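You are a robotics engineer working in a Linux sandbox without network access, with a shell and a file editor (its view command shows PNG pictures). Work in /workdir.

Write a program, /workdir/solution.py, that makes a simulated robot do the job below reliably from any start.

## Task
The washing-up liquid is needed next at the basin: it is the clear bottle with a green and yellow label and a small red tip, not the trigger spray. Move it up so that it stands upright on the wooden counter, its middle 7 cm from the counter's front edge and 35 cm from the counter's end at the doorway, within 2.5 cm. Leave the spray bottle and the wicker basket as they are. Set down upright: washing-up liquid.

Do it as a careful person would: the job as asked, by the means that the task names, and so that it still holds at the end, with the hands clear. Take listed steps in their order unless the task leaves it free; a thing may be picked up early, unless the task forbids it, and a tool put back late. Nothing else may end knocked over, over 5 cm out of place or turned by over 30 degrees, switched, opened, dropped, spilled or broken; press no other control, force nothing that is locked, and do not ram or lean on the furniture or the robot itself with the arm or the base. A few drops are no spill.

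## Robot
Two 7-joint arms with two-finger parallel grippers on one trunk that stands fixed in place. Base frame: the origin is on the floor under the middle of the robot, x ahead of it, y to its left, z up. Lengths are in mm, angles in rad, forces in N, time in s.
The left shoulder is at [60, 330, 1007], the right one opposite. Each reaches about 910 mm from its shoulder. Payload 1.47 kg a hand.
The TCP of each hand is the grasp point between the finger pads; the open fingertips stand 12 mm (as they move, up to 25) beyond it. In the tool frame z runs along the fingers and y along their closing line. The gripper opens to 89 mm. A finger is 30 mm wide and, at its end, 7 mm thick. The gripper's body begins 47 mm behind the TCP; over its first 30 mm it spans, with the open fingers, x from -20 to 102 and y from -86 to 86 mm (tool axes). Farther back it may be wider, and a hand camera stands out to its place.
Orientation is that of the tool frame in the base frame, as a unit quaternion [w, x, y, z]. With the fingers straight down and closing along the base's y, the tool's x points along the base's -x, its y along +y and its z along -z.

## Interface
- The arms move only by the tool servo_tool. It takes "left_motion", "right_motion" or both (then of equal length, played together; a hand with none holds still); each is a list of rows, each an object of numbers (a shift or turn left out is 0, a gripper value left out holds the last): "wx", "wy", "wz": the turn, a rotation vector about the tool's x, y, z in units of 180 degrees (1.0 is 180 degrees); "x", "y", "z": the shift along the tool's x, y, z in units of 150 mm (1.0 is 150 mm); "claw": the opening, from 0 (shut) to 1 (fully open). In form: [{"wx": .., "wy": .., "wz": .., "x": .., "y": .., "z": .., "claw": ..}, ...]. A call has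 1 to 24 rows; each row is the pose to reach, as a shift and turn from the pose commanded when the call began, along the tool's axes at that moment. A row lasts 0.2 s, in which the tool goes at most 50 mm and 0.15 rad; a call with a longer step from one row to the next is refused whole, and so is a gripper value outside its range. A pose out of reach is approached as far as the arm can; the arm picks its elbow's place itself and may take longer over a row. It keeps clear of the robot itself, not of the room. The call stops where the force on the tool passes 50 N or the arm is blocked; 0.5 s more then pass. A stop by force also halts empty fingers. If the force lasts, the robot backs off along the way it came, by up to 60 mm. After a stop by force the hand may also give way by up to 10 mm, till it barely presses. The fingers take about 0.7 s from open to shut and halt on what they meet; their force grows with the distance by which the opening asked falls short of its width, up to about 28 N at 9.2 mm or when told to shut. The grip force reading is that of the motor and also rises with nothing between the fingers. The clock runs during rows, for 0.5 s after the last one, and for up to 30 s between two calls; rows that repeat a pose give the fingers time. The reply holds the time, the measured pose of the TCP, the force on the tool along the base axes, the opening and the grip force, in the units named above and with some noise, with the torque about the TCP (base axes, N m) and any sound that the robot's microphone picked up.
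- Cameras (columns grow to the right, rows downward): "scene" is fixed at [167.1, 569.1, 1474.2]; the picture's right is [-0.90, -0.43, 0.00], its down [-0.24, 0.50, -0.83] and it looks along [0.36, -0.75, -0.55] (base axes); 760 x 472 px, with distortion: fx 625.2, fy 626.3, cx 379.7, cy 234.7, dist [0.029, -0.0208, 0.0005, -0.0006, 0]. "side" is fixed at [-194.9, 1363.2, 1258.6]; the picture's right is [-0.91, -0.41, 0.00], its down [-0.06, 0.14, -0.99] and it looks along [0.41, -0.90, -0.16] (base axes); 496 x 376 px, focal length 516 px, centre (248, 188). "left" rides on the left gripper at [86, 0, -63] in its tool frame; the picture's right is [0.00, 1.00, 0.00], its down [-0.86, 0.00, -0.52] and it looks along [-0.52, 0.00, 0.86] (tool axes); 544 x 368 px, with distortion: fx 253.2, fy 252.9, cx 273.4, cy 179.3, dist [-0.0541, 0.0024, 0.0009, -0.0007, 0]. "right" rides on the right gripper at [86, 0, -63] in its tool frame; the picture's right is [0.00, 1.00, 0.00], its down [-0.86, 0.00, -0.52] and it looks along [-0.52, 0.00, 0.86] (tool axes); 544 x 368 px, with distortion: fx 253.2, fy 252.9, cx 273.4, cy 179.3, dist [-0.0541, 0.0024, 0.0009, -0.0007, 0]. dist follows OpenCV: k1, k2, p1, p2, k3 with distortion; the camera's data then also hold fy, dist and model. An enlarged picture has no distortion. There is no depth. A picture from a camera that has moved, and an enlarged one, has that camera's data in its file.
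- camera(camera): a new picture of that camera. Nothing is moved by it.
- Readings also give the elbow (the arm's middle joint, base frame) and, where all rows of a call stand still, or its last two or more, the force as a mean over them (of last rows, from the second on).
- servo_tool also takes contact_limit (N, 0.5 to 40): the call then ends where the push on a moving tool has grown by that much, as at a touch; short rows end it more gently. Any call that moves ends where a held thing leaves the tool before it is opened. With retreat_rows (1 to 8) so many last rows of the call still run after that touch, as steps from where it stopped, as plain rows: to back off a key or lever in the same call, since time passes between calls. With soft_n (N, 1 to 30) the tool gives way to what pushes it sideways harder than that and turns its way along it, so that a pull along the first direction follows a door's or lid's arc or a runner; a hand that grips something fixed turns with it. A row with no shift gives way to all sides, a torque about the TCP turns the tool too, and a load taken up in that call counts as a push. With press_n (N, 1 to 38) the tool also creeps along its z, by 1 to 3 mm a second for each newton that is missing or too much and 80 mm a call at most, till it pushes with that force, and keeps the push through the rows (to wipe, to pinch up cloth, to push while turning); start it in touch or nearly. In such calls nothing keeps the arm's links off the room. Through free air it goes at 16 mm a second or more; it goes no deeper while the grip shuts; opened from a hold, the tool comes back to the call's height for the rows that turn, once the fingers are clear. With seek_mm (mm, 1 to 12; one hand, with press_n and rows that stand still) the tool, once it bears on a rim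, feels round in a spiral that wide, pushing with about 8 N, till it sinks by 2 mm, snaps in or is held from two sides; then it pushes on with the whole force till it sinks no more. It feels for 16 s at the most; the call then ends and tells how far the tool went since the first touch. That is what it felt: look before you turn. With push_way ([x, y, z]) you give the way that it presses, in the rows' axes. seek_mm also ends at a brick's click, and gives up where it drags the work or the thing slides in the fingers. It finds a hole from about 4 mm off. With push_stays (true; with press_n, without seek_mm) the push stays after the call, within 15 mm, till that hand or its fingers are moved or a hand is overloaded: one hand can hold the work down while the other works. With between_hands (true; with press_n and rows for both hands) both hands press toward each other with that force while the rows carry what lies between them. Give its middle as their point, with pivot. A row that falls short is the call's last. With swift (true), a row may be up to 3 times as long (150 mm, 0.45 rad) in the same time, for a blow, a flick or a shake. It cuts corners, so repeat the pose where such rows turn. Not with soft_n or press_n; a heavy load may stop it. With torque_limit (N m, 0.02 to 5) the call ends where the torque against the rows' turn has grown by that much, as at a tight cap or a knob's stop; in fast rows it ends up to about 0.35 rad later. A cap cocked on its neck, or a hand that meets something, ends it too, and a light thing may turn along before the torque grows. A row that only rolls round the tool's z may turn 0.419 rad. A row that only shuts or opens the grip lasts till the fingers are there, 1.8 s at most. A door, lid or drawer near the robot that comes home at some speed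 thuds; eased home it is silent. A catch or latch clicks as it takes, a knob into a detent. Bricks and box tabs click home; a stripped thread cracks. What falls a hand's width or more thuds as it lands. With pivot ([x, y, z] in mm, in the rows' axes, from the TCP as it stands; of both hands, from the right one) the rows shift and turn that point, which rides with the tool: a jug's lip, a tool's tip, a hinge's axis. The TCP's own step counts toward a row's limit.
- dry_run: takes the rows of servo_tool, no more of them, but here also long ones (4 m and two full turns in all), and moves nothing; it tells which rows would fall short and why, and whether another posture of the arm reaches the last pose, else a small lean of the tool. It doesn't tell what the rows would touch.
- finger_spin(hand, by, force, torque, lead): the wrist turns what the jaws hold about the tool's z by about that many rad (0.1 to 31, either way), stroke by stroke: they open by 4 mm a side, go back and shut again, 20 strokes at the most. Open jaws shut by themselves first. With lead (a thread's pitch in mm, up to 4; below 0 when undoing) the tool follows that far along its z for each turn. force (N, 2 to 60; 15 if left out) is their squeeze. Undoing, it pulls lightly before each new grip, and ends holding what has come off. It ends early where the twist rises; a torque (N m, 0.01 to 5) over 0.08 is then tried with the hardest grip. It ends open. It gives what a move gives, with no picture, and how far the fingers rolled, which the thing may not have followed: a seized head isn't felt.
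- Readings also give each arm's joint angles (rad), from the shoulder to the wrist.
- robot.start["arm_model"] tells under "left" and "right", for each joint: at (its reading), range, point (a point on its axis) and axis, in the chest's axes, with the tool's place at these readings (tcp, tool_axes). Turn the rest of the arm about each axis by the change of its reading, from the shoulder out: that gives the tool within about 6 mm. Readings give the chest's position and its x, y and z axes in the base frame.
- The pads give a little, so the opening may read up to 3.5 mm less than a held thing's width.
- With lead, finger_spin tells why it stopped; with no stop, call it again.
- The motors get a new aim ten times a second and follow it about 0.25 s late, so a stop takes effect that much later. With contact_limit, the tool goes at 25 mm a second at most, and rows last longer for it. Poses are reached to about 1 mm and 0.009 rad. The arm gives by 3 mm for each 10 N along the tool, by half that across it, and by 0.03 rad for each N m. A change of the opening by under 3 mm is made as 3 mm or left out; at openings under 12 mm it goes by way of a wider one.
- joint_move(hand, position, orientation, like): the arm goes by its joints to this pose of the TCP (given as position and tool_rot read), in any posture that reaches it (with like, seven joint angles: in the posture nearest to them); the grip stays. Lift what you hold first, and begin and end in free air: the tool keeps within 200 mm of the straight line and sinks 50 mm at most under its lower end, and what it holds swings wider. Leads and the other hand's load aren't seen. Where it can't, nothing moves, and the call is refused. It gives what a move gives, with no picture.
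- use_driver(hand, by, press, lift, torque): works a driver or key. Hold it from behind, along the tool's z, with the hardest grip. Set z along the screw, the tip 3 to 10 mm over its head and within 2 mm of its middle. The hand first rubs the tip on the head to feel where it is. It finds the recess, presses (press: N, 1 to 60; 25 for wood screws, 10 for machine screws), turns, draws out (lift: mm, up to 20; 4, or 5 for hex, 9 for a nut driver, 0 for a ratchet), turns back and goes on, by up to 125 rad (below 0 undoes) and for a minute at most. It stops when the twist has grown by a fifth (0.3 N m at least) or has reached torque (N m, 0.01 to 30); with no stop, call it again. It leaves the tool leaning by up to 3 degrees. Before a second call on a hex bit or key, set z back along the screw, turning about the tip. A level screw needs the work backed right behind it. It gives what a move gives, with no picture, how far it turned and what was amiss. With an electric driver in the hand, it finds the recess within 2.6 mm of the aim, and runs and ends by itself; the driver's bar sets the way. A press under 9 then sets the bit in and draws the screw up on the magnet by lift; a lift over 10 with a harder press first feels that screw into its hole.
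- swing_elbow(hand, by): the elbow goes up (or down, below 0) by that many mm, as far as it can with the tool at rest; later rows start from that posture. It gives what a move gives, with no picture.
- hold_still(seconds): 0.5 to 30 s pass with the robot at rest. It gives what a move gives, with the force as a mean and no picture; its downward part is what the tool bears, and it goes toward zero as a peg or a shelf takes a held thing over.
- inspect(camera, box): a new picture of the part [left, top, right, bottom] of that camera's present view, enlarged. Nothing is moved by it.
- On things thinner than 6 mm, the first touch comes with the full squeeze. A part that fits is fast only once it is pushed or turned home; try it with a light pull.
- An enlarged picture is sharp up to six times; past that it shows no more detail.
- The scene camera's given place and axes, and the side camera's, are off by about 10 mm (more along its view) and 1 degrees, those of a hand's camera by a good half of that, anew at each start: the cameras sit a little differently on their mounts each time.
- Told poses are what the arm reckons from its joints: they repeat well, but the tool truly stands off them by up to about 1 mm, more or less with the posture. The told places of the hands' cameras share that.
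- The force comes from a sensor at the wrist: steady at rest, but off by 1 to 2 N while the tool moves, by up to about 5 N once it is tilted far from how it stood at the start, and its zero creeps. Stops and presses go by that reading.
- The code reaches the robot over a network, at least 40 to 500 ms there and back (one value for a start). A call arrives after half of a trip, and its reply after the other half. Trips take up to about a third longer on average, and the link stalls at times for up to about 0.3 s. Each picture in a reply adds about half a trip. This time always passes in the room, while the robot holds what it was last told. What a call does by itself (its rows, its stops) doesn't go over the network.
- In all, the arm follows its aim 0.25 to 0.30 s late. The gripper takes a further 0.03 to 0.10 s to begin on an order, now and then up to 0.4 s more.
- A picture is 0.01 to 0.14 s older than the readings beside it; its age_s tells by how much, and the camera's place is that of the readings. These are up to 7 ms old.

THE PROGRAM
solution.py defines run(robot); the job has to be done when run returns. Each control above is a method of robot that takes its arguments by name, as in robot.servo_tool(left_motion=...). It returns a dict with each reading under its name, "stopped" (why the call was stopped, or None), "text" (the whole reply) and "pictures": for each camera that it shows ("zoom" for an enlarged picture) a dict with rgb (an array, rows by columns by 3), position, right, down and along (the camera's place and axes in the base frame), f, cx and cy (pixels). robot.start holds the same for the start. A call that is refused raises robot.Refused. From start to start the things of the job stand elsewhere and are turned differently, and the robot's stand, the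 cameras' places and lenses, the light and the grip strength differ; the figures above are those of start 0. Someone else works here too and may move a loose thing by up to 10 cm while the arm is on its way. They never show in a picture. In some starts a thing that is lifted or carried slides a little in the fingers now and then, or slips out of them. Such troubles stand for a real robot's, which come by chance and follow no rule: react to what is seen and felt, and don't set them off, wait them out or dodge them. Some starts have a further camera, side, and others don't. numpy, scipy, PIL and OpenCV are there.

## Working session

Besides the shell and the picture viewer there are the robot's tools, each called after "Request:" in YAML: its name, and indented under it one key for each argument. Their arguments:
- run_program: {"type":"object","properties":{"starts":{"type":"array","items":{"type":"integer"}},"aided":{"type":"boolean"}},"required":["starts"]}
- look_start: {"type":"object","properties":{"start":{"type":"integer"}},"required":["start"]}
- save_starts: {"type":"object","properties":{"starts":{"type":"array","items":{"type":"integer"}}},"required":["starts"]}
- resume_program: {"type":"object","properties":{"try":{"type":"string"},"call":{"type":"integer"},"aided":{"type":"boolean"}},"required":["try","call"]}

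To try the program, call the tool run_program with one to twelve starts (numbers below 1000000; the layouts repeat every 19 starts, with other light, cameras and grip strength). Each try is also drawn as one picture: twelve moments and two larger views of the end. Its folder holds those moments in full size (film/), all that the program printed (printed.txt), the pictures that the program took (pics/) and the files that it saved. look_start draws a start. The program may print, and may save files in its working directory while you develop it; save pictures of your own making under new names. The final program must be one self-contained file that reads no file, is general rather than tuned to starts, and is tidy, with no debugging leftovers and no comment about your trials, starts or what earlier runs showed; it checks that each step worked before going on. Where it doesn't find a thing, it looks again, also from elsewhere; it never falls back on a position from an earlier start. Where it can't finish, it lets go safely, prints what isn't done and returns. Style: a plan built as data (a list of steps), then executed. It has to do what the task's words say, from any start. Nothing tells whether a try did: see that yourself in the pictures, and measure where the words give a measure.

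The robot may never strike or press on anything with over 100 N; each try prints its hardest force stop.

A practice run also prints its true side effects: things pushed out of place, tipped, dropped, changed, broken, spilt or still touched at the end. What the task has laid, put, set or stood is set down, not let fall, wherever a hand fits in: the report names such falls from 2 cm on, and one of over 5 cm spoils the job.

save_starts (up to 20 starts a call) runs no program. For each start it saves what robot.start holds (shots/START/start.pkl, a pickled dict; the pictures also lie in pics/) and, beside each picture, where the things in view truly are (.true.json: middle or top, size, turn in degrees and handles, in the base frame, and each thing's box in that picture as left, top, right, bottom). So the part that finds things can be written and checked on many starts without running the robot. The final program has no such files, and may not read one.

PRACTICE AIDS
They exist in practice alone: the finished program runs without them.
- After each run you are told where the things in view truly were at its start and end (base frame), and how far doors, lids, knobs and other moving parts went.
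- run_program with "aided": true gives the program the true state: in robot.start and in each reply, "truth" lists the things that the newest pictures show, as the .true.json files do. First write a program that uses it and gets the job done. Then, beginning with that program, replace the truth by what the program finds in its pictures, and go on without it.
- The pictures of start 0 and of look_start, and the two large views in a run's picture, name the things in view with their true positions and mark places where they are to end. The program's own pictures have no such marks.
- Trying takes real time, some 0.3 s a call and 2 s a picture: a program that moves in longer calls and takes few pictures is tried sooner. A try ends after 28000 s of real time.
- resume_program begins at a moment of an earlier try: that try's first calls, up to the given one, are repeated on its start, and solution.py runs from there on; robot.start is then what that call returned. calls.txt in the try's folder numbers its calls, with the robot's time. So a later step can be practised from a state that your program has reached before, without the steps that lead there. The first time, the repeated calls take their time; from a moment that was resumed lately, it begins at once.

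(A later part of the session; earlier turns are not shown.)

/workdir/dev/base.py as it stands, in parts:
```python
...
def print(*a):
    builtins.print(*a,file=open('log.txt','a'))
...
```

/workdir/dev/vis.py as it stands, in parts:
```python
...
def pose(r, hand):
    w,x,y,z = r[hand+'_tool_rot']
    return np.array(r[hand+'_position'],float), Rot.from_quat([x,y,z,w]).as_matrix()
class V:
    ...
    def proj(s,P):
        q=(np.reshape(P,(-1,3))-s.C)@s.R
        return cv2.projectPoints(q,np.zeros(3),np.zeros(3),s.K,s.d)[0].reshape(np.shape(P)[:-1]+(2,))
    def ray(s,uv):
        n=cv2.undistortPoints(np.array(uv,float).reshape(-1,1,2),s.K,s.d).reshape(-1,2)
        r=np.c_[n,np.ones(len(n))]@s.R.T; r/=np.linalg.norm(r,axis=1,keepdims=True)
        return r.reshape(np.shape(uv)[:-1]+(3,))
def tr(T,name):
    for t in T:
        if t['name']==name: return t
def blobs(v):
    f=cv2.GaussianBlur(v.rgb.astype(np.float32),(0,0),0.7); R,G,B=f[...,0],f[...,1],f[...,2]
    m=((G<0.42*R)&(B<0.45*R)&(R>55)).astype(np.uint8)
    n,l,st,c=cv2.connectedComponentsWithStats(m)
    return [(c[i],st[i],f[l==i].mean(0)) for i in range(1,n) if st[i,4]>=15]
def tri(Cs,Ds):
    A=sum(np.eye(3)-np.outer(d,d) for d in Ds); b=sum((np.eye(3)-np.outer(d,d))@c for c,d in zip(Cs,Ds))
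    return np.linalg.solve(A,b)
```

```bash
cd /workdir; cat > dev/truecal.py <<'E'
import sys; sys.path.insert(0,'/workdir/dev')
from vis import *
np.set_printoptions(precision=1,suppress=True,linewidth=170)
def fix(pic,x):
    v=V(pic); v.C=v.C+v.R@x[:3]; v.R=v.R@Rot.from_rotvec(np.radians(x[3:])).as_matrix(); return v
def truecal(L):
    obs=[]
    for tag,cam,pic,r,T in L:
        if tag not in('v1','v2','pre','pre2','at','back'): continue
        v=V(pic); t=tr(T,'washing-up liquid cap'); P=np.array(t['centre'])+[0,0,13.5]; uv=v.proj(P)
        bs=blobs(v)
        if not bs or t['tilt']>0: continue
        b=min(bs,key=lambda b:np.linalg.norm(b[0]-uv))
        if np.linalg.norm(b[0]-uv)<45 and np.linalg.norm(P-v.C)<450: obs.append((pic,P,b[0]))
    def res(x):
        o=[]
        for pic,P,uv in obs:
            v=fix(pic,x); o+=list(np.cross(P-v.C,v.ray(uv))/0.6)
        return np.r_[o,x[:3]/6,x[3:]/0.5]
    s=least_squares(res,np.zeros(6)); return s.x,np.sqrt(np.mean(s.fun[:-6]**2))*0.6,len(obs)
if __name__=='__main__':
    out=[];cal={}
    for f in sorted(glob.glob('/workdir/runs/00[67]*/log.pkl')):
        L=pickle.load(open(f,'rb')); x,e,n=truecal(L); print(f[14:26],x,round(e,2),n); cal[f]=x
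        mx=np.max([e[2]['rgb'] for e in L if e[0] in('start','v0','v1','v2')],0)
        tag,cam,pic,r,T=L[1]; v=fix(pic,x); p,R=pose(r,cam); w=r[cam+'_width']/2
        im=cv2.resize((255*(mx/255.)**0.6).astype(np.uint8),None,fx=3,fy=3,interpolation=cv2.INTER_CUBIC)
        for sg in(-1,1):
            for poly in ([[15,w,-26],[15,w,12],[-15,w,12],[-15,w,-26]],[[15,w,12],[15,w+7,12],[15,w+7,-10]]):
                uv=v.proj(p+(np.array(poly)*[1,sg,1])@R.T)
                cv2.polylines(im,[np.round((uv+0.5)*3-0.5).astype(np.int32)],False,(255,0,0),1)
        out.append(np.hstack([im[630:,150:570],im[630:,1060:1480]]))
    pickle.dump(cal,open('/workdir/dev/cal.pkl','wb'))
    cv2.imwrite('/workdir/pics/a.png',np.vstack([np.hstack([out[0],out[3]]),np.hstack([out[13],out[16]])])[...,::-1])
E
python3 dev/truecal.py
```

```text
006_start10/ [ 6.4  6.8 -1.1  0.5 -0.1  0.1] 0.36 6
006_start11/ [-1.  -1.8  4.1  0.8  0.2  0.3] 0.31 6
006_start12/ [-0.8  3.6  9.2  0.3  0.1  0.1] 0.29 6
006_start13/ [ -2.    2.3 -10.2   0.7  -0.2   0. ] 0.19 6
006_start14/ [ 0.6  2.3  1.1  1.  -0.1  0.8] 0.33 6
006_start15/ [ 3.9  4.6 12.3  0.7 -0.4  0.1] 0.4 6
006_start2/l [ 5.8  2.8 -2.8 -0.5 -1.   1.1] 0.48 6
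006_start5/l [ 1.2 -2.   5.1  0.7 -0.3 -0. ] 0.3 6
006_start6/l [-0.3  1.3  6.4  0.1 -0.8  0.1] 0.26 6
006_start7/l [ 3.8  0.2 16.6 -0.2 -0.4 -0.3] 0.27 6
006_start8/l [-1.   4.7 -4.8  0.6 -0.7 -0.3] 0.25 6
006_start9/l [ -0.1   4.7 -11.2   1.4  -0.6   0.1] 0.28 6
007_start0/l [ 4.4  3.9  1.2 -0.2  0.4 -0.2] 0.44 6
007_start16/ [ 3.2  3.7 15.   0.5 -0.1  0. ] 0.29 6
007_start17/ [ 2.  -1.1  0.7  0.5  0.4  0.3] 0.36 6
007_start18/ [ 1.   2.4 15.4  1.1  0.2 -0.2] 0.41 6
007_start2/l [-2.   6.2  8.1  0.3  0.3  0.1] 0.18 5
007_start31/ [ 2.4  2.2 -2.5  0.2  0.  -0.4] 0.34 6
```

View /workdir/pics/a.png

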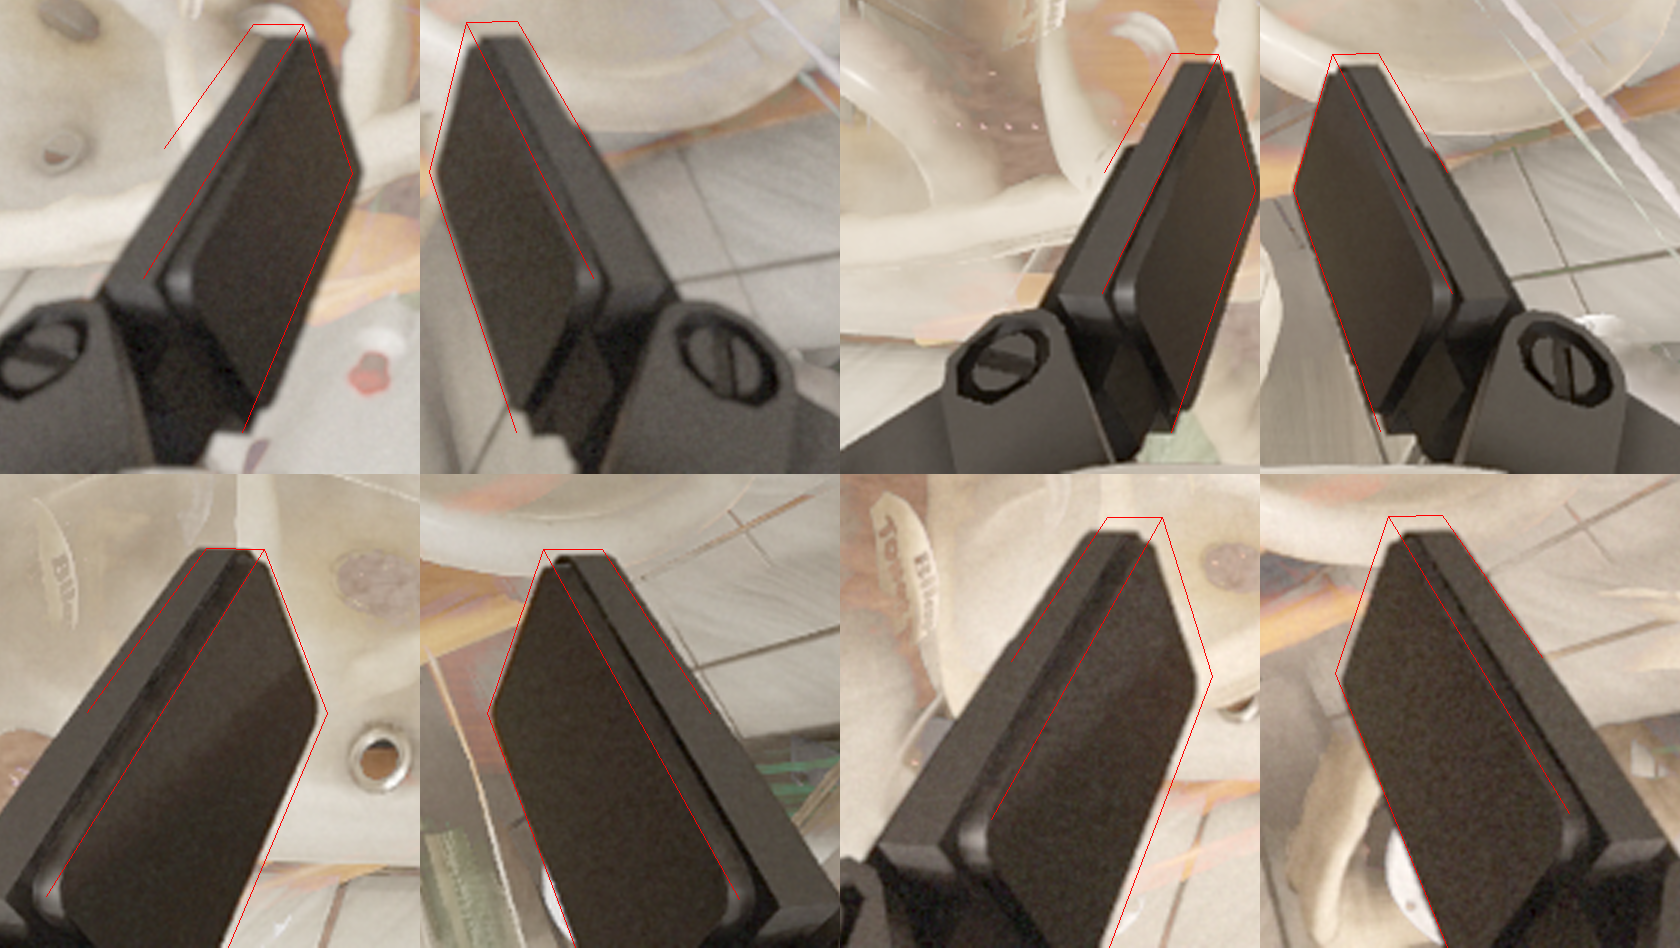

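```bash
cd /workdir; cat > dev/per.py <<'E'
import cv2
import numpy as np
from scipy.ndimage import gaussian_filter1d, map_coordinates, uniform_filter1d
from scipy.optimize import least_squares
from scipy.spatial.transform import Rotation

UP = np.array([0.0, 0.0, 1.0])
TIP_HEIGHT = 212.0
TIP_PARTS = [[(4.0, 6.0), (4.0, 2.0)], [(4.0, 3.0), (9.5, 1.0), (9.5, -2.3)], [(6.7, -2.3), (6.7, -11.0)]]
FG = dict(zt=11.5, xb=15.0, xt=15.0, th=7.0, zt2=11.0)

def unit(v):
    return v / np.linalg.norm(v, axis=-1, keepdims=True)

def tool_pose(reading, hand):
    w, x, y, z = reading[hand + "_tool_rot"]
    return np.array(reading[hand + "_position"], float), Rotation.from_quat([x, y, z, w]).as_matrix()

def sample(image, pixels):
    return map_coordinates(image, [pixels[..., 1], pixels[..., 0]], order=1, mode="nearest")

class View:
    def __init__(self, picture, reading, hand="right"):
        self.rgb = cv2.GaussianBlur(np.asarray(picture["rgb"], np.float32), (0, 0), 0.7)
        self.focal = np.array([picture["f"], picture.get("fy", picture["f"])], float)
        self.centre = np.array([picture["cx"], picture["cy"]], float)
        self.dist = np.array(picture.get("dist", np.zeros(5)), float)
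        self.told_place = np.array(picture["position"], float)
        self.told_axes = Rotation.from_matrix(np.column_stack([picture[k] for k in ("right", "down", "along")])).as_matrix()
        self.tcp, self.tool = tool_pose(reading, hand)
        self.opening = reading[hand + "_width"]
        self.remount(np.zeros(6))

    def remount(self, mount):
        self.place = self.told_place + self.told_axes @ mount[:3]
        self.axes = self.told_axes @ Rotation.from_rotvec(mount[3:]).as_matrix()
        return self

    def project(self, points):
        local = (points - self.place) @ self.axes
        x, y = np.moveaxis(local[..., :2] / np.maximum(local[..., 2:], 1.0), -1, 0)
        k1, k2, p1, p2, k3 = self.dist
        r2 = np.minimum(x * x + y * y, 3.0)
        gain = 1 + r2 * (k1 + r2 * (k2 + r2 * k3))
        bent = np.stack([x * gain + 2 * p1 * x * y + p2 * (r2 + 2 * x * x), y * gain + 2 * p2 * x * y + p1 * (r2 + 2 * y * y)], -1)
        return bent * self.focal + self.centre

    def ray(self, pixel):
        flat = cv2.undistortPoints(((pixel - self.centre) / self.focal).reshape(1, 1, 2), np.eye(3), self.dist)
        return unit(self.axes @ np.append(flat.ravel(), 1.0))

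    def shows(self, pixels):
        return np.all((pixels >= 2) & (pixels <= np.array(self.rgb.shape[1::-1]) - 3), axis=-1)

def finger_outline(opening, g=FG):
    y = opening / 2
    edges = [((g['xt'], y + g['th'], -24), (g['xt'], y + g['th'], 8), 10),
             ((g['xt'], y + g['th'] - 1, g['zt2']), (g['xt'], y + 3, g['zt2']), 4),
             ((11, y, g['zt']), (-11, y, g['zt']), 10),
             ((-g['xb'], y, 7), (-g['xb'], y, -20), 10)]
    points, ways = [], []
    for side in (1, -1):
        for a, b, count in edges:
            a, b = np.multiply(a, (1, side, 1)), np.multiply(b, (1, side, 1))
            points += list(np.linspace(a, b, count))
            ways += [unit(b - a) * side] * count
    return np.array(points), np.array(ways)

def finger_edges(views, g=FG):
    view = views[-1]
    bright = np.max([v.rgb.max(axis=2) for v in views], axis=0)
    points, ways = finger_outline(view.opening, g)
    points, ways = view.tcp + points @ view.tool.T, ways @ view.tool.T
    view.remount(np.zeros(6))
    tangent = unit(view.project(points + ways) - view.project(points))
    outward = np.column_stack([tangent[:, 1], -tangent[:, 0]])
    shifts = np.stack(np.meshgrid(*(np.arange(-r, r + 0.1, s) for r, s in ((15, 1.5), (15, 1.5), (30, 3)))), -1).reshape(-1, 3)
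    pixels = view.project(points - (shifts @ view.told_axes.T)[:, None])
    level = np.log(bright + 10)
    contrast = sample(level, pixels + 3 * outward) - sample(level, pixels - 3 * outward)
    mount = np.append(shifts[np.argmax(np.tanh(contrast).mean(axis=1))], np.zeros(3))
    for reach in (6, 4, 3):
        offsets = np.arange(-reach, reach + 0.01, 0.1)
        lines = view.remount(mount).project(points)[:, None] + offsets[:, None] * outward[:, None]
        slope = gaussian_filter1d(sample(bright, lines), 7, axis=1, order=1)
        edge = lines[np.arange(len(lines)), slope.argmax(axis=1)]
        clear = slope.max(axis=1) > 0.4
        def misfit(m):
            gap = ((view.remount(m).project(points) - edge) * outward).sum(axis=1)
            return np.concatenate([gap[clear] / 0.7, m[:3] / 10, m[3:] / 0.008])
        fit = least_squares(misfit, mount, loss="soft_l1", x_scale=[1] * 3 + [0.01] * 3)
        mount = fit.x
    good = np.sum(np.abs(fit.fun[:-6]) < 2) / len(points)
    return mount, good, edge, outward, clear

def red_blobs(view):
    r, g, b = np.moveaxis(view.rgb, -1, 0)
    mask = (g < 0.42 * r) & (b < 0.45 * r) & (r > 45)
    count, labels, stats, _ = cv2.connectedComponentsWithStats(mask.astype(np.uint8))
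    return [np.argwhere(labels == i)[:, ::-1] for i in range(1, count) if stats[i, cv2.CC_STAT_AREA] >= 25]

def tip_pixels(view, tip):
    angle = np.linspace(0, 2 * np.pi, 24, endpoint=False)
    ring = np.column_stack([np.cos(angle), np.sin(angle), 0 * angle])
    hulls = [view.project(np.vstack([tip + r * ring + h * UP for r, h in part])) for part in TIP_PARTS]
    origin = np.floor(np.vstack(hulls).min(axis=0))
    canvas = np.zeros((4 * np.ceil(np.vstack(hulls).max(axis=0) - origin)[::-1]).astype(int) + 2, np.uint8)
    for hull in hulls:
        cv2.fillConvexPoly(canvas, cv2.convexHull(np.rint(4 * (hull - origin)).astype(np.int32)), 1)
    return np.argwhere(canvas)[:, ::-1] / 4 + origin
E
cat > dev/t1.py <<'E'
import sys; sys.path.insert(0,'/workdir/dev')
from per import *
import pickle,glob,time
from vis import tr,tri
np.set_printoptions(precision=1,suppress=True,linewidth=170)
runs=[]
for f in sorted(glob.glob('/workdir/runs/00[67]*/log.pkl')):
    L=pickle.load(open(f,'rb'))
    Vs={e[0]:(View(e[2],e[3],e[1]),tr(e[4],'washing-up liquid cap')) for e in L if e[1]!='scene'}
    op=[Vs[k][0] for k in('start','v0','v1','v2')]
    t=time.time(); m,good,edge,outw,clear=finger_edges(op); dt=time.time()-t
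    obs=[]
    for k in ('v1','v2','pre','pre2','at','back'):
        v,t=Vs[k]; v.remount(m); P=np.array(t['centre'])+[0,0,13.5]; uv=v.project(P)
        bs=red_blobs(v)
        if not bs or t['tilt']>0: continue
        b=min(bs,key=lambda b:np.linalg.norm(b.mean(0)-uv))
        if np.linalg.norm(b.mean(0)-uv)>20: continue
        px=tip_pixels(v,P); obs.append((k,v,P,b.mean(0)+uv-px.mean(0),np.sqrt(len(b)/np.pi)-np.sqrt(len(px)/16/np.pi)))
    o=[x for x in obs if x[0] in('v1','v2','pre','pre2')]
    X=tri([x[1].place for x in o],[x[1].ray(x[3]) for x in o])
    print(f[14:26],m[:3],np.degrees(m[3:]),round(good,2),'err',X-o[0][2],'dr',np.array([x[4] for x in obs]),round(dt,1))
    runs.append((f,op[-1],m,edge,outw,clear,obs))
pickle.dump(runs,open('/tmp/runs.pkl','wb'))
E
python3 dev/t1.py
```

```text
006_start10/ [-15.4 -12.7  18.7] [ 0.  -0.1 -0.2] 0.22 err [18.2 15.6  3.7] dr [-2.6 -2.6] 0.3
006_start11/ [ 14.1 -15.2  -3.2] [-0.2  0.  -0.7] 0.32 err [  1.8 -12.6   8.8] dr [-1.8 -1.7] 0.2Traceback (most recent call last):
    m, n = a.shape[-2:]
    ^^^^
ValueError: not enough values to unpack (expected 2, got 0)

During handling of the above exception, another exception occurred:

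Traceback (most recent call last):
  File "/workdir/dev/t1.py", line 21, in <module>
    X=tri([x[1].place for x in o],[x[1].ray(x[3]) for x in o])
  File "/workdir/dev/vis.py", line 29, in tri
    return np.linalg.solve(A,b)
           ~~~~~~~~~~~~~~~^^^^^
numpy.linalg.LinAlgError: 0-dimensional array given. Array must be at least two-dimensional
```

```bash
cd /workdir; sed -i 's/np.column_stack(\[tangent\[:, 1\], -tangent\[:, 0\]\])/np.column_stack([-tangent[:, 1], tangent[:, 0]])/' dev/per.py; python3 dev/t1.py; cat > dev/t2.py <<'E'
import sys; sys.path.insert(0,'/workdir/dev')
from per import *
import pickle
np.set_printoptions(precision=2,suppress=True,linewidth=170)
runs=pickle.load(open('/tmp/runs.pkl','rb'))
keys=list(FG)
def res(x):
    g=dict(zip(keys,x[:5])); dz=x[5]; o=[]
    for i,(f,v,m,edge,outw,clear,obs) in enumerate(runs):
        m=x[6+6*i:12+6*i]*[1,1,1,.01,.01,.01]
        P,_=finger_outline(v.opening,g); P=v.tcp+P@v.tool.T
        o+=list((((v.remount(m).project(P)-edge)*outw).sum(1))[clear]/0.7)
        for k,w,Pt,uv,dr in obs:
            w.remount(m); o+=list((w.project(Pt+dz*UP)-uv)*np.linalg.norm(Pt-w.place)/253/0.6)
        o+=list(m[:3]/8)+list(m[3:]/0.008)
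    return np.array(o)
x0=np.r_[list(FG.values()),0,np.concatenate([r[2]*[1,1,1,100,100,100] for r in runs])]
s=least_squares(res,x0,loss='soft_l1',max_nfev=15)
print(dict(zip(keys,s.x[:5].round(2))),s.x[5],np.sqrt(np.mean(s.fun**2)))
M=s.x[6:].reshape(-1,6); print(M.mean(0),M.std(0))
E
python3 dev/t2.py
```

```text
006_start10/ [ 3.1  7.3 -4.8] [ 1.4  0.7 -0.3] 0.93 err [0.2 0.3 9.8] dr [-2.1 -2.  -0.8 -1.  -1.  -0.9] 0.3
006_start11/ [-0.4 -0.9  1. ] [ 2.1  0.3 -0.1] 0.84 err [-2.   0.2 14.2] dr [-1.8 -1.7 -1.2 -1.5 -1.5 -0.9] 0.2
006_start12/ [-0.1  3.5  7. ] [ 0.9  0.2 -0.3] 0.96 err [-0.2 -0.8  7.5] dr [-1.3 -1.1 -0.6 -0.7 -0.4 -0. ] 0.2
006_start13/ [ -3.2   4.6 -14.6] [ 2.5 -0.  -0.2] 0.85 err [-1.7  1.5 18.2] dr [-1.4 -1.3 -1.  -0.8 -0.2 -0.5] 0.2
006_start14/ [-0.2  3.1 -0.4] [2.2 0.5 0.6] 0.93 err [-1.  -1.5 11. ] dr [-2.2 -2.4 -1.6 -1.3 -1.3 -1. ] 0.2
006_start15/ [ 2.9  4.1 11.8] [ 1.1  0.2 -0.2] 0.97 err [ 0.4 -1.5  4.4] dr [-1.5 -1.4 -0.9 -1.  -0.6 -0.4] 0.2
006_start2/l [ 1.8  4.1 10.5] [ 0.7  0.4 -0.2] 0.9 err [-0.3 -1.6  2.9] dr [-1.6 -1.5 -1.2 -1.1 -1.2 -8.3] 0.2
006_start5/l [ 1.2 -1.4  1.5] [ 2.1  0.  -0.1] 0.9 err [-0.8 -1.3 13.5] dr [-2.2 -2.2 -1.7 -2.5 -1.7 -1.8] 0.2
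006_start6/l [-1.8  2.3  8.6] [ 1.3 -0.3 -0.3] 0.94 err [-1.2 -0.8  9.5] dr [-1.8 -1.7 -1.3 -1.3 -1.2 -2.4] 0.3
006_start7/l [ 2.6  0.5 14.4] [ 0.5  0.3 -0.5] 0.9 err [-0.4 -1.6  7.4] dr [-1.3 -1.  -0.9 -1.3 -0.7 -0.4] 0.2
006_start8/l [-1.1  6.5 -9.2] [ 1.8 -0.3 -0.2] 0.87 err [-2.5 -0.9 13.9] dr [-1.8 -1.7 -1.2 -0.8 -0.7 -0.8] 0.2
006_start9/l [ -0.7   6.4 -14.5] [ 2.8 -0.1 -0.2] 0.85 err [-1.5 -1.  13.7] dr [-1.5 -1.4 -0.6 -0.6 -0.2 -0.6] 0.2
007_start0/l [3.1 5.2 0.3] [ 0.8  0.6 -0.2] 0.91 err [0.7 0.1 6.5] dr [-1.6 -1.6 -1.3 -1.9 -1.1 -1.2] 0.2
007_start16/ [ 1.3  4.9 14.7] [ 0.7  0.3 -0.6] 0.96 err [-0.1  1.6  2.2] dr [-1.4 -1.4 -0.9 -0.6  0.  -0.4] 0.2
007_start17/ [ 1.4  0.8 -1.1] [1.9 0.3 0.2] 0.87 err [ 0.4  0.3 10.1] dr [-1.5 -1.3 -1.1 -1.5 -0.7 -0.9] 0.2
007_start18/ [ 1.   3.3 15.9] [ 1.6  0.3 -0.2] 0.94 err [ 0.6 -0.7  2.8] dr [-1.4 -1.2 -1.2 -1.3 -0.7 -0.9] 0.3
007_start2/l [-0.5  6.7 10.1] [ 0.7  0.1 -0.1] 0.99 err [-1.  -0.1  4.9] dr [-1.7 -1.6 -1.2 -1.2 -0.7] 0.2
007_start31/ [ 2.1  4.9 -6.1] [ 1.8  0.2 -0.7] 0.91 err [-0.7 -0.  11.7] dr [-1.7 -1.  -0.8 -1.  -0.3 -0.5] 0.2
{'zt': np.float64(8.84), 'xb': np.float64(12.8), 'xt': np.float64(14.28), 'th': np.float64(9.83), 'zt2': np.float64(11.22)} 6.87958299782102 0.9806892694874682
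[ 1.14  1.68 -0.67  1.23  0.01 -0.27] [2.01 2.94 9.22 0.73 0.78 0.54]
```

```bash
cd /workdir; ls . dev runs; cat dev/base.py; cat dev/e5.py
```

```text
.:
dev
pics
runs
shots
solution.py
start0
tab.py

dev:
base.py
brief.py
cal.pkl
e1.py
e2.py
e3.py
e4.py
e5.py
per.py
sheet.py
t1.py
t2.py
truecal.py
vis.py

runs:
002_start2
003_start4
004_start1
004_start3
004_start4
005_start0
006_start10
006_start11
006_start12
006_start13
006_start14
006_start15
006_start2
006_start5
006_start6
006_start7
006_start8
006_start9
007_start0
007_start16
007_start17
007_start18
007_start2
007_start31
import numpy as np, pickle
import builtins
def print(*a):
    builtins.print(*a,file=open('log.txt','a'))
from scipy.spatial.transform import Rotation as Rot

def pose(r, hand):
    w,x,y,z = r[hand+'_tool_rot']
    return np.array(r[hand+'_position'],float), Rot.from_quat([x,y,z,w]).as_matrix()

def slant(az, dip):
    az, dip = np.radians(az), np.radians(dip)
    h = np.array([np.cos(az), np.sin(az), 0.]); up=np.array([0,0,1.])
    z = h*np.cos(dip) - up*np.sin(dip)
    x = h*np.sin(dip) + up*np.cos(dip)
    return np.column_stack([x, np.cross(z,x), z])

class Rig:
    def __init__(s, robot):
        s.robot=robot; s.r=robot.start; s.log=[]
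    def show(s, tag, hand='right'):
        r=s.r
        print(tag, 't',r['time'], r[hand+'_position'], 'F',r[hand+'_ft_force'],'T',r[hand+'_ft_torque'],'w',r[hand+'_width'],r[hand+'_finger_force'],'q',r[hand+'_joint angles'],'el',r[hand+'_elbow'],'stop',r['stopped'], [l for l in r['text'].split('\n') if 'leant' in l or 'hardest' in l])
    def move(s, hand, p=None, R=None, claw=None, step=35., turn=0.13, hold=0, **kw):
        p0,R0=pose(s.r,hand)
        p=p0 if p is None else np.array(p,float); R=R0 if R is None else R
        d=R0.T@(p-p0); w=Rot.from_matrix(R0.T@R).as_rotvec()
        n=int(max(1,np.ceil(np.linalg.norm(d)/step),np.ceil(np.linalg.norm(w)/turn)))
        if n+hold>24:
            s.move(hand,(p+p0)/2,R0@Rot.from_rotvec(w/2).as_matrix(),claw,step,turn,0,**kw)
            return s.move(hand,p,R,claw,step,turn,hold,**kw)
        rows=[]
        for i in list(range(1,n+1))+[n]*hold:
            a=i/n
            row=dict(zip(('x','y','z','wx','wy','wz'),map(float,np.r_[a*d/150,a*w/np.pi])))
            if claw is not None: row['claw']=claw
            rows.append(row)
        s.r=s.robot.servo_tool(**{hand+'_motion':rows},**kw)
        return s.r
    def pic(s, cam, tag):
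        r=s.robot.camera(camera=cam)
        s.log.append((tag,cam,r['pictures'][cam],{k:v for k,v in s.r.items() if k!='pictures'}, r.get('truth')))
        return r
    def save(s):
        pickle.dump(s.log,open('log.pkl','wb'))
def truth(r,name):
    for t in r['truth']['things'] if isinstance(r['truth'],dict) else r['truth']:
        if t['name']==name: return t

def fk(model, q):
    """returns joint points, tcp, R in chest frame"""
    Rm=np.eye(3); t=np.zeros(3); pts=[]
    for at,pt,ax,qi in zip(model['at'],model['point'],model['axis'],q):
        pt=np.array(pt); pts.append(Rm@pt+t)
        Rj=Rot.from_rotvec(np.array(ax)/np.linalg.norm(ax)*(qi-at)).as_matrix()
        t=t+Rm@(pt-Rj@pt); Rm=Rm@Rj
    return np.array(pts), Rm@np.array(model['tcp'])+t, Rm@np.array(model['tool_axes']).T
def quat(R):
    x,y,z,w=Rot.from_matrix(R).as_quat(); return [float(w),float(x),float(y),float(z)]

from scipy.optimize import least_squares
def ik(model, chest, p, R, seed):
    def res(q):
        P,t,Rq=fk(model,q)
        n=np.cross(P[5]-P[1],[0,0,1.]); n/=np.linalg.norm(n)
        return np.r_[t+chest-p, 200*Rot.from_matrix(R.T@Rq).as_rotvec(), 0.05*(P[3]-P[1])@n, 0.5*min(0,P[3][1]+300), 0.5*(q-seed)]
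    return least_squares(res,seed).x
def run(robot):
    g=Rig(robot)
    def tr(tag):
        o=[]
        for n in ('washing-up liquid bottle','washing-up liquid cap','glass cleaner spray','lined wicker basket'):
            t=truth(g.r,n); o.append(t and (t['centre'],t['yaw'],t['tilt']))
        print('   ',tag,o)
    bask=np.array(truth(robot.start,'lined wicker basket')['centre'])
    end=bask[1]+146
    g.log.append(('start','right',robot.start['pictures']['right'],{k:v for k,v in g.r.items() if k!='pictures'},g.r['truth']))
    tr('start')
    C=np.array(robot.start['chest position']); M=robot.start['arm_model']
    p,_=pose(g.r,'left')
    g.move('left',[330,p[1],max(p[2],1120)])
    qt=[-0.1,-0.65,0,2.2,0,1.59,-2.6]
    _,t,R=fk(M['left'],qt)
    g.r=robot.joint_move(hand='left',position=list(map(float,t+C)),orientation=quat(R),like=qt)
    g.show('park','left')
    def jm(p,R):
        q=ik(M['right'],C,np.array(p,float),R,np.array([0.6,-0.4,0,2.0,-0.5,1.0,1.2])); print('like',q.round(2))
        g.r=robot.joint_move(hand='right',position=list(map(float,p)),orientation=quat(R),like=list(map(float,q)))
    jm([350,10,1220],slant(0,55)); g.show('v0'); g.pic('right','v0'); tr('v0')
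    g.move('right',[430,end-200,1190],slant(-25,30)); g.show('v1'); g.pic('right','v1'); tr('v1')
    g.move('right',[470,end-330,1180],slant(-20,30)); g.show('v2'); g.pic('right','v2'); tr('v2')
    R=slant(-30,42); h=np.array([np.cos(np.radians(-30)),np.sin(np.radians(-30)),0])
    def tgt(): return np.array(truth(g.r,'washing-up liquid cap')['centre'])-4.4*h+[0,0,5]
    g.move('right',tgt()-R[:,2]*140,R,claw=0.55); g.show('pre'); g.pic('right','pre'); tr('pre')
    g.move('right',tgt()-R[:,2]*65,R); g.show('pre2'); g.pic('right','pre2'); tr('pre2')
    T=tgt()
    g.move('right',T,R,contact_limit=4); g.show('at'); g.pic('right','at'); tr('at')
    g.move('right',claw=0,hold=3); g.show('shut'); g.pic('right','shut'); tr('shut')
    g.move('right',T+[0,0,16],R,step=5,hold=2); g.show('lift'); g.pic('right','lift'); tr('lift')
    if T[0]>600: g.move('right',[590,T[1],T[2]+16],R,step=10,hold=2); g.show('out'); tr('out')
    g.move('right',[546,end-348,T[2]+16],R,step=10,hold=2); g.show('over'); g.pic('right','over'); tr('over')
    g.move('right',[546,end-348,T[2]-5],R,step=2,contact_limit=3); g.show('down'); tr('down')
    g.move('right',claw=0.55,hold=3); g.show('open'); tr('open')
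    p,_=pose(g.r,'right')
    g.move('right',p-R[:,2]*120,R); g.show('back'); g.pic('right','back'); tr('back')
    print(g.r['text'][-200:])
    g.save()
```

```bash
cd /workdir; cat dev/per.py; cat dev/t1.py; cat dev/truecal.py
```

```text
import cv2
import numpy as np
from scipy.ndimage import gaussian_filter1d, map_coordinates, uniform_filter1d
from scipy.optimize import least_squares
from scipy.spatial.transform import Rotation

UP = np.array([0.0, 0.0, 1.0])
TIP_HEIGHT = 212.0
TIP_PARTS = [[(4.0, 6.0), (4.0, 2.0)], [(4.0, 3.0), (9.5, 1.0), (9.5, -2.3)], [(6.7, -2.3), (6.7, -11.0)]]
FG = dict(zt=11.5, xb=15.0, xt=15.0, th=7.0, zt2=11.0)

def unit(v):
    return v / np.linalg.norm(v, axis=-1, keepdims=True)

def tool_pose(reading, hand):
    w, x, y, z = reading[hand + "_tool_rot"]
    return np.array(reading[hand + "_position"], float), Rotation.from_quat([x, y, z, w]).as_matrix()

def sample(image, pixels):
    return map_coordinates(image, [pixels[..., 1], pixels[..., 0]], order=1, mode="nearest")

class View:
    def __init__(self, picture, reading, hand="right"):
        self.rgb = cv2.GaussianBlur(np.asarray(picture["rgb"], np.float32), (0, 0), 0.7)
        self.focal = np.array([picture["f"], picture.get("fy", picture["f"])], float)
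        self.centre = np.array([picture["cx"], picture["cy"]], float)
        self.dist = np.array(picture.get("dist", np.zeros(5)), float)
        self.told_place = np.array(picture["position"], float)
        self.told_axes = Rotation.from_matrix(np.column_stack([picture[k] for k in ("right", "down", "along")])).as_matrix()
        self.tcp, self.tool = tool_pose(reading, hand)
        self.opening = reading[hand + "_width"]
        self.remount(np.zeros(6))

    def remount(self, mount):
        self.place = self.told_place + self.told_axes @ mount[:3]
        self.axes = self.told_axes @ Rotation.from_rotvec(mount[3:]).as_matrix()
        return self

    def project(self, points):
        local = (points - self.place) @ self.axes
        x, y = np.moveaxis(local[..., :2] / np.maximum(local[..., 2:], 1.0), -1, 0)
        k1, k2, p1, p2, k3 = self.dist
        r2 = np.minimum(x * x + y * y, 3.0)
        gain = 1 + r2 * (k1 + r2 * (k2 + r2 * k3))
        bent = np.stack([x * gain + 2 * p1 * x * y + p2 * (r2 + 2 * x * x), y * gain + 2 * p2 * x * y + p1 * (r2 + 2 * y * y)], -1)
        return bent * self.focal + self.centre

    def ray(self, pixel):
        flat = cv2.undistortPoints(((pixel - self.centre) / self.focal).reshape(1, 1, 2), np.eye(3), self.dist)
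        return unit(self.axes @ np.append(flat.ravel(), 1.0))

    def shows(self, pixels):
        return np.all((pixels >= 2) & (pixels <= np.array(self.rgb.shape[1::-1]) - 3), axis=-1)

def finger_outline(opening, g=FG):
    y = opening / 2
    edges = [((g['xt'], y + g['th'], -24), (g['xt'], y + g['th'], 8), 10),
             ((g['xt'], y + g['th'] - 1, g['zt2']), (g['xt'], y + 3, g['zt2']), 4),
             ((11, y, g['zt']), (-11, y, g['zt']), 10),
             ((-g['xb'], y, 7), (-g['xb'], y, -20), 10)]
    points, ways = [], []
    for side in (1, -1):
        for a, b, count in edges:
            a, b = np.multiply(a, (1, side, 1)), np.multiply(b, (1, side, 1))
            points += list(np.linspace(a, b, count))
            ways += [unit(b - a) * side] * count
    return np.array(points), np.array(ways)

def finger_edges(views, g=FG):
    view = views[-1]
    bright = np.max([v.rgb.max(axis=2) for v in views], axis=0)
    points, ways = finger_outline(view.opening, g)
    points, ways = view.tcp + points @ view.tool.T, ways @ view.tool.T
    view.remount(np.zeros(6))
    tangent = unit(view.project(points + ways) - view.project(points))
    outward = np.column_stack([-tangent[:, 1], tangent[:, 0]])
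    shifts = np.stack(np.meshgrid(*(np.arange(-r, r + 0.1, s) for r, s in ((15, 1.5), (15, 1.5), (30, 3)))), -1).reshape(-1, 3)
    pixels = view.project(points - (shifts @ view.told_axes.T)[:, None])
    level = np.log(bright + 10)
    contrast = sample(level, pixels + 3 * outward) - sample(level, pixels - 3 * outward)
    mount = np.append(shifts[np.argmax(np.tanh(contrast).mean(axis=1))], np.zeros(3))
    for reach in (6, 4, 3):
        offsets = np.arange(-reach, reach + 0.01, 0.1)
        lines = view.remount(mount).project(points)[:, None] + offsets[:, None] * outward[:, None]
        slope = gaussian_filter1d(sample(bright, lines), 7, axis=1, order=1)
        edge = lines[np.arange(len(lines)), slope.argmax(axis=1)]
        clear = slope.max(axis=1) > 0.4
        def misfit(m):
            gap = ((view.remount(m).project(points) - edge) * outward).sum(axis=1)
            return np.concatenate([gap[clear] / 0.7, m[:3] / 10, m[3:] / 0.008])
        fit = least_squares(misfit, mount, loss="soft_l1", x_scale=[1] * 3 + [0.01] * 3)
        mount = fit.x
    good = np.sum(np.abs(fit.fun[:-6]) < 2) / len(points)
    return mount, good, edge, outward, clear

def red_blobs(view):
    r, g, b = np.moveaxis(view.rgb, -1, 0)
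    mask = (g < 0.42 * r) & (b < 0.45 * r) & (r > 45)
    count, labels, stats, _ = cv2.connectedComponentsWithStats(mask.astype(np.uint8))
    return [np.argwhere(labels == i)[:, ::-1] for i in range(1, count) if stats[i, cv2.CC_STAT_AREA] >= 25]

def tip_pixels(view, tip):
    angle = np.linspace(0, 2 * np.pi, 24, endpoint=False)
    ring = np.column_stack([np.cos(angle), np.sin(angle), 0 * angle])
    hulls = [view.project(np.vstack([tip + r * ring + h * UP for r, h in part])) for part in TIP_PARTS]
    origin = np.floor(np.vstack(hulls).min(axis=0))
    canvas = np.zeros((4 * np.ceil(np.vstack(hulls).max(axis=0) - origin)[::-1]).astype(int) + 2, np.uint8)
    for hull in hulls:
        cv2.fillConvexPoly(canvas, cv2.convexHull(np.rint(4 * (hull - origin)).astype(np.int32)), 1)
    return np.argwhere(canvas)[:, ::-1] / 4 + origin
import sys; sys.path.insert(0,'/workdir/dev')
from per import *
import pickle,glob,time
from vis import tr,tri
np.set_printoptions(precision=1,suppress=True,linewidth=170)
runs=[]
for f in sorted(glob.glob('/workdir/runs/00[67]*/log.pkl')):
    L=pickle.load(open(f,'rb'))
    Vs={e[0]:(View(e[2],e[3],e[1]),tr(e[4],'washing-up liquid cap')) for e in L if e[1]!='scene'}
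    op=[Vs[k][0] for k in('start','v0','v1','v2')]
    t=time.time(); m,good,edge,outw,clear=finger_edges(op); dt=time.time()-t
    obs=[]
    for k in ('v1','v2','pre','pre2','at','back'):
        v,t=Vs[k]; v.remount(m); P=np.array(t['centre'])+[0,0,13.5]; uv=v.project(P)
        bs=red_blobs(v)
        if not bs or t['tilt']>0: continue
        b=min(bs,key=lambda b:np.linalg.norm(b.mean(0)-uv))
        if np.linalg.norm(b.mean(0)-uv)>20: continue
        px=tip_pixels(v,P); obs.append((k,v,P,b.mean(0)+uv-px.mean(0),np.sqrt(len(b)/np.pi)-np.sqrt(len(px)/16/np.pi)))
    o=[x for x in obs if x[0] in('v1','v2','pre','pre2')]
    X=tri([x[1].place for x in o],[x[1].ray(x[3]) for x in o])
    print(f[14:26],m[:3],np.degrees(m[3:]),round(good,2),'err',X-o[0][2],'dr',np.array([x[4] for x in obs]),round(dt,1))
    runs.append((f,op[-1],m,edge,outw,clear,obs))
pickle.dump(runs,open('/tmp/runs.pkl','wb'))
import sys; sys.path.insert(0,'/workdir/dev')
from vis import *
np.set_printoptions(precision=1,suppress=True,linewidth=170)
def fix(pic,x):
    v=V(pic); v.C=v.C+v.R@x[:3]; v.R=v.R@Rot.from_rotvec(np.radians(x[3:])).as_matrix(); return v
def truecal(L):
    obs=[]
    for tag,cam,pic,r,T in L:
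        if tag not in('v1','v2','pre','pre2','at','back'): continue
        v=V(pic); t=tr(T,'washing-up liquid cap'); P=np.array(t['centre'])+[0,0,13.5]; uv=v.proj(P)
        bs=blobs(v)
        if not bs or t['tilt']>0: continue
        b=min(bs,key=lambda b:np.linalg.norm(b[0]-uv))
        if np.linalg.norm(b[0]-uv)<45 and np.linalg.norm(P-v.C)<450: obs.append((pic,P,b[0]))
    def res(x):
        o=[]
        for pic,P,uv in obs:
            v=fix(pic,x); o+=list(np.cross(P-v.C,v.ray(uv))/0.6)
        return np.r_[o,x[:3]/6,x[3:]/0.5]
    s=least_squares(res,np.zeros(6)); return s.x,np.sqrt(np.mean(s.fun[:-6]**2))*0.6,len(obs)
if __name__=='__main__':
    out=[];cal={}
    for f in sorted(glob.glob('/workdir/runs/00[67]*/log.pkl')):
        L=pickle.load(open(f,'rb')); x,e,n=truecal(L); print(f[14:26],x,round(e,2),n); cal[f]=x
        mx=np.max([e[2]['rgb'] for e in L if e[0] in('start','v0','v1','v2')],0)
        tag,cam,pic,r,T=L[1]; v=fix(pic,x); p,R=pose(r,cam); w=r[cam+'_width']/2
        im=cv2.resize((255*(mx/255.)**0.6).astype(np.uint8),None,fx=3,fy=3,interpolation=cv2.INTER_CUBIC)
        for sg in(-1,1):
            for poly in ([[15,w,-26],[15,w,12],[-15,w,12],[-15,w,-26]],[[15,w,12],[15,w+7,12],[15,w+7,-10]]):
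                uv=v.proj(p+(np.array(poly)*[1,sg,1])@R.T)
                cv2.polylines(im,[np.round((uv+0.5)*3-0.5).astype(np.int32)],False,(255,0,0),1)
        out.append(np.hstack([im[630:,150:570],im[630:,1060:1480]]))
    pickle.dump(cal,open('/workdir/dev/cal.pkl','wb'))
    cv2.imwrite('/workdir/pics/a.png',np.vstack([np.hstack([out[0],out[3]]),np.hstack([out[13],out[16]])])[...,::-1])
```

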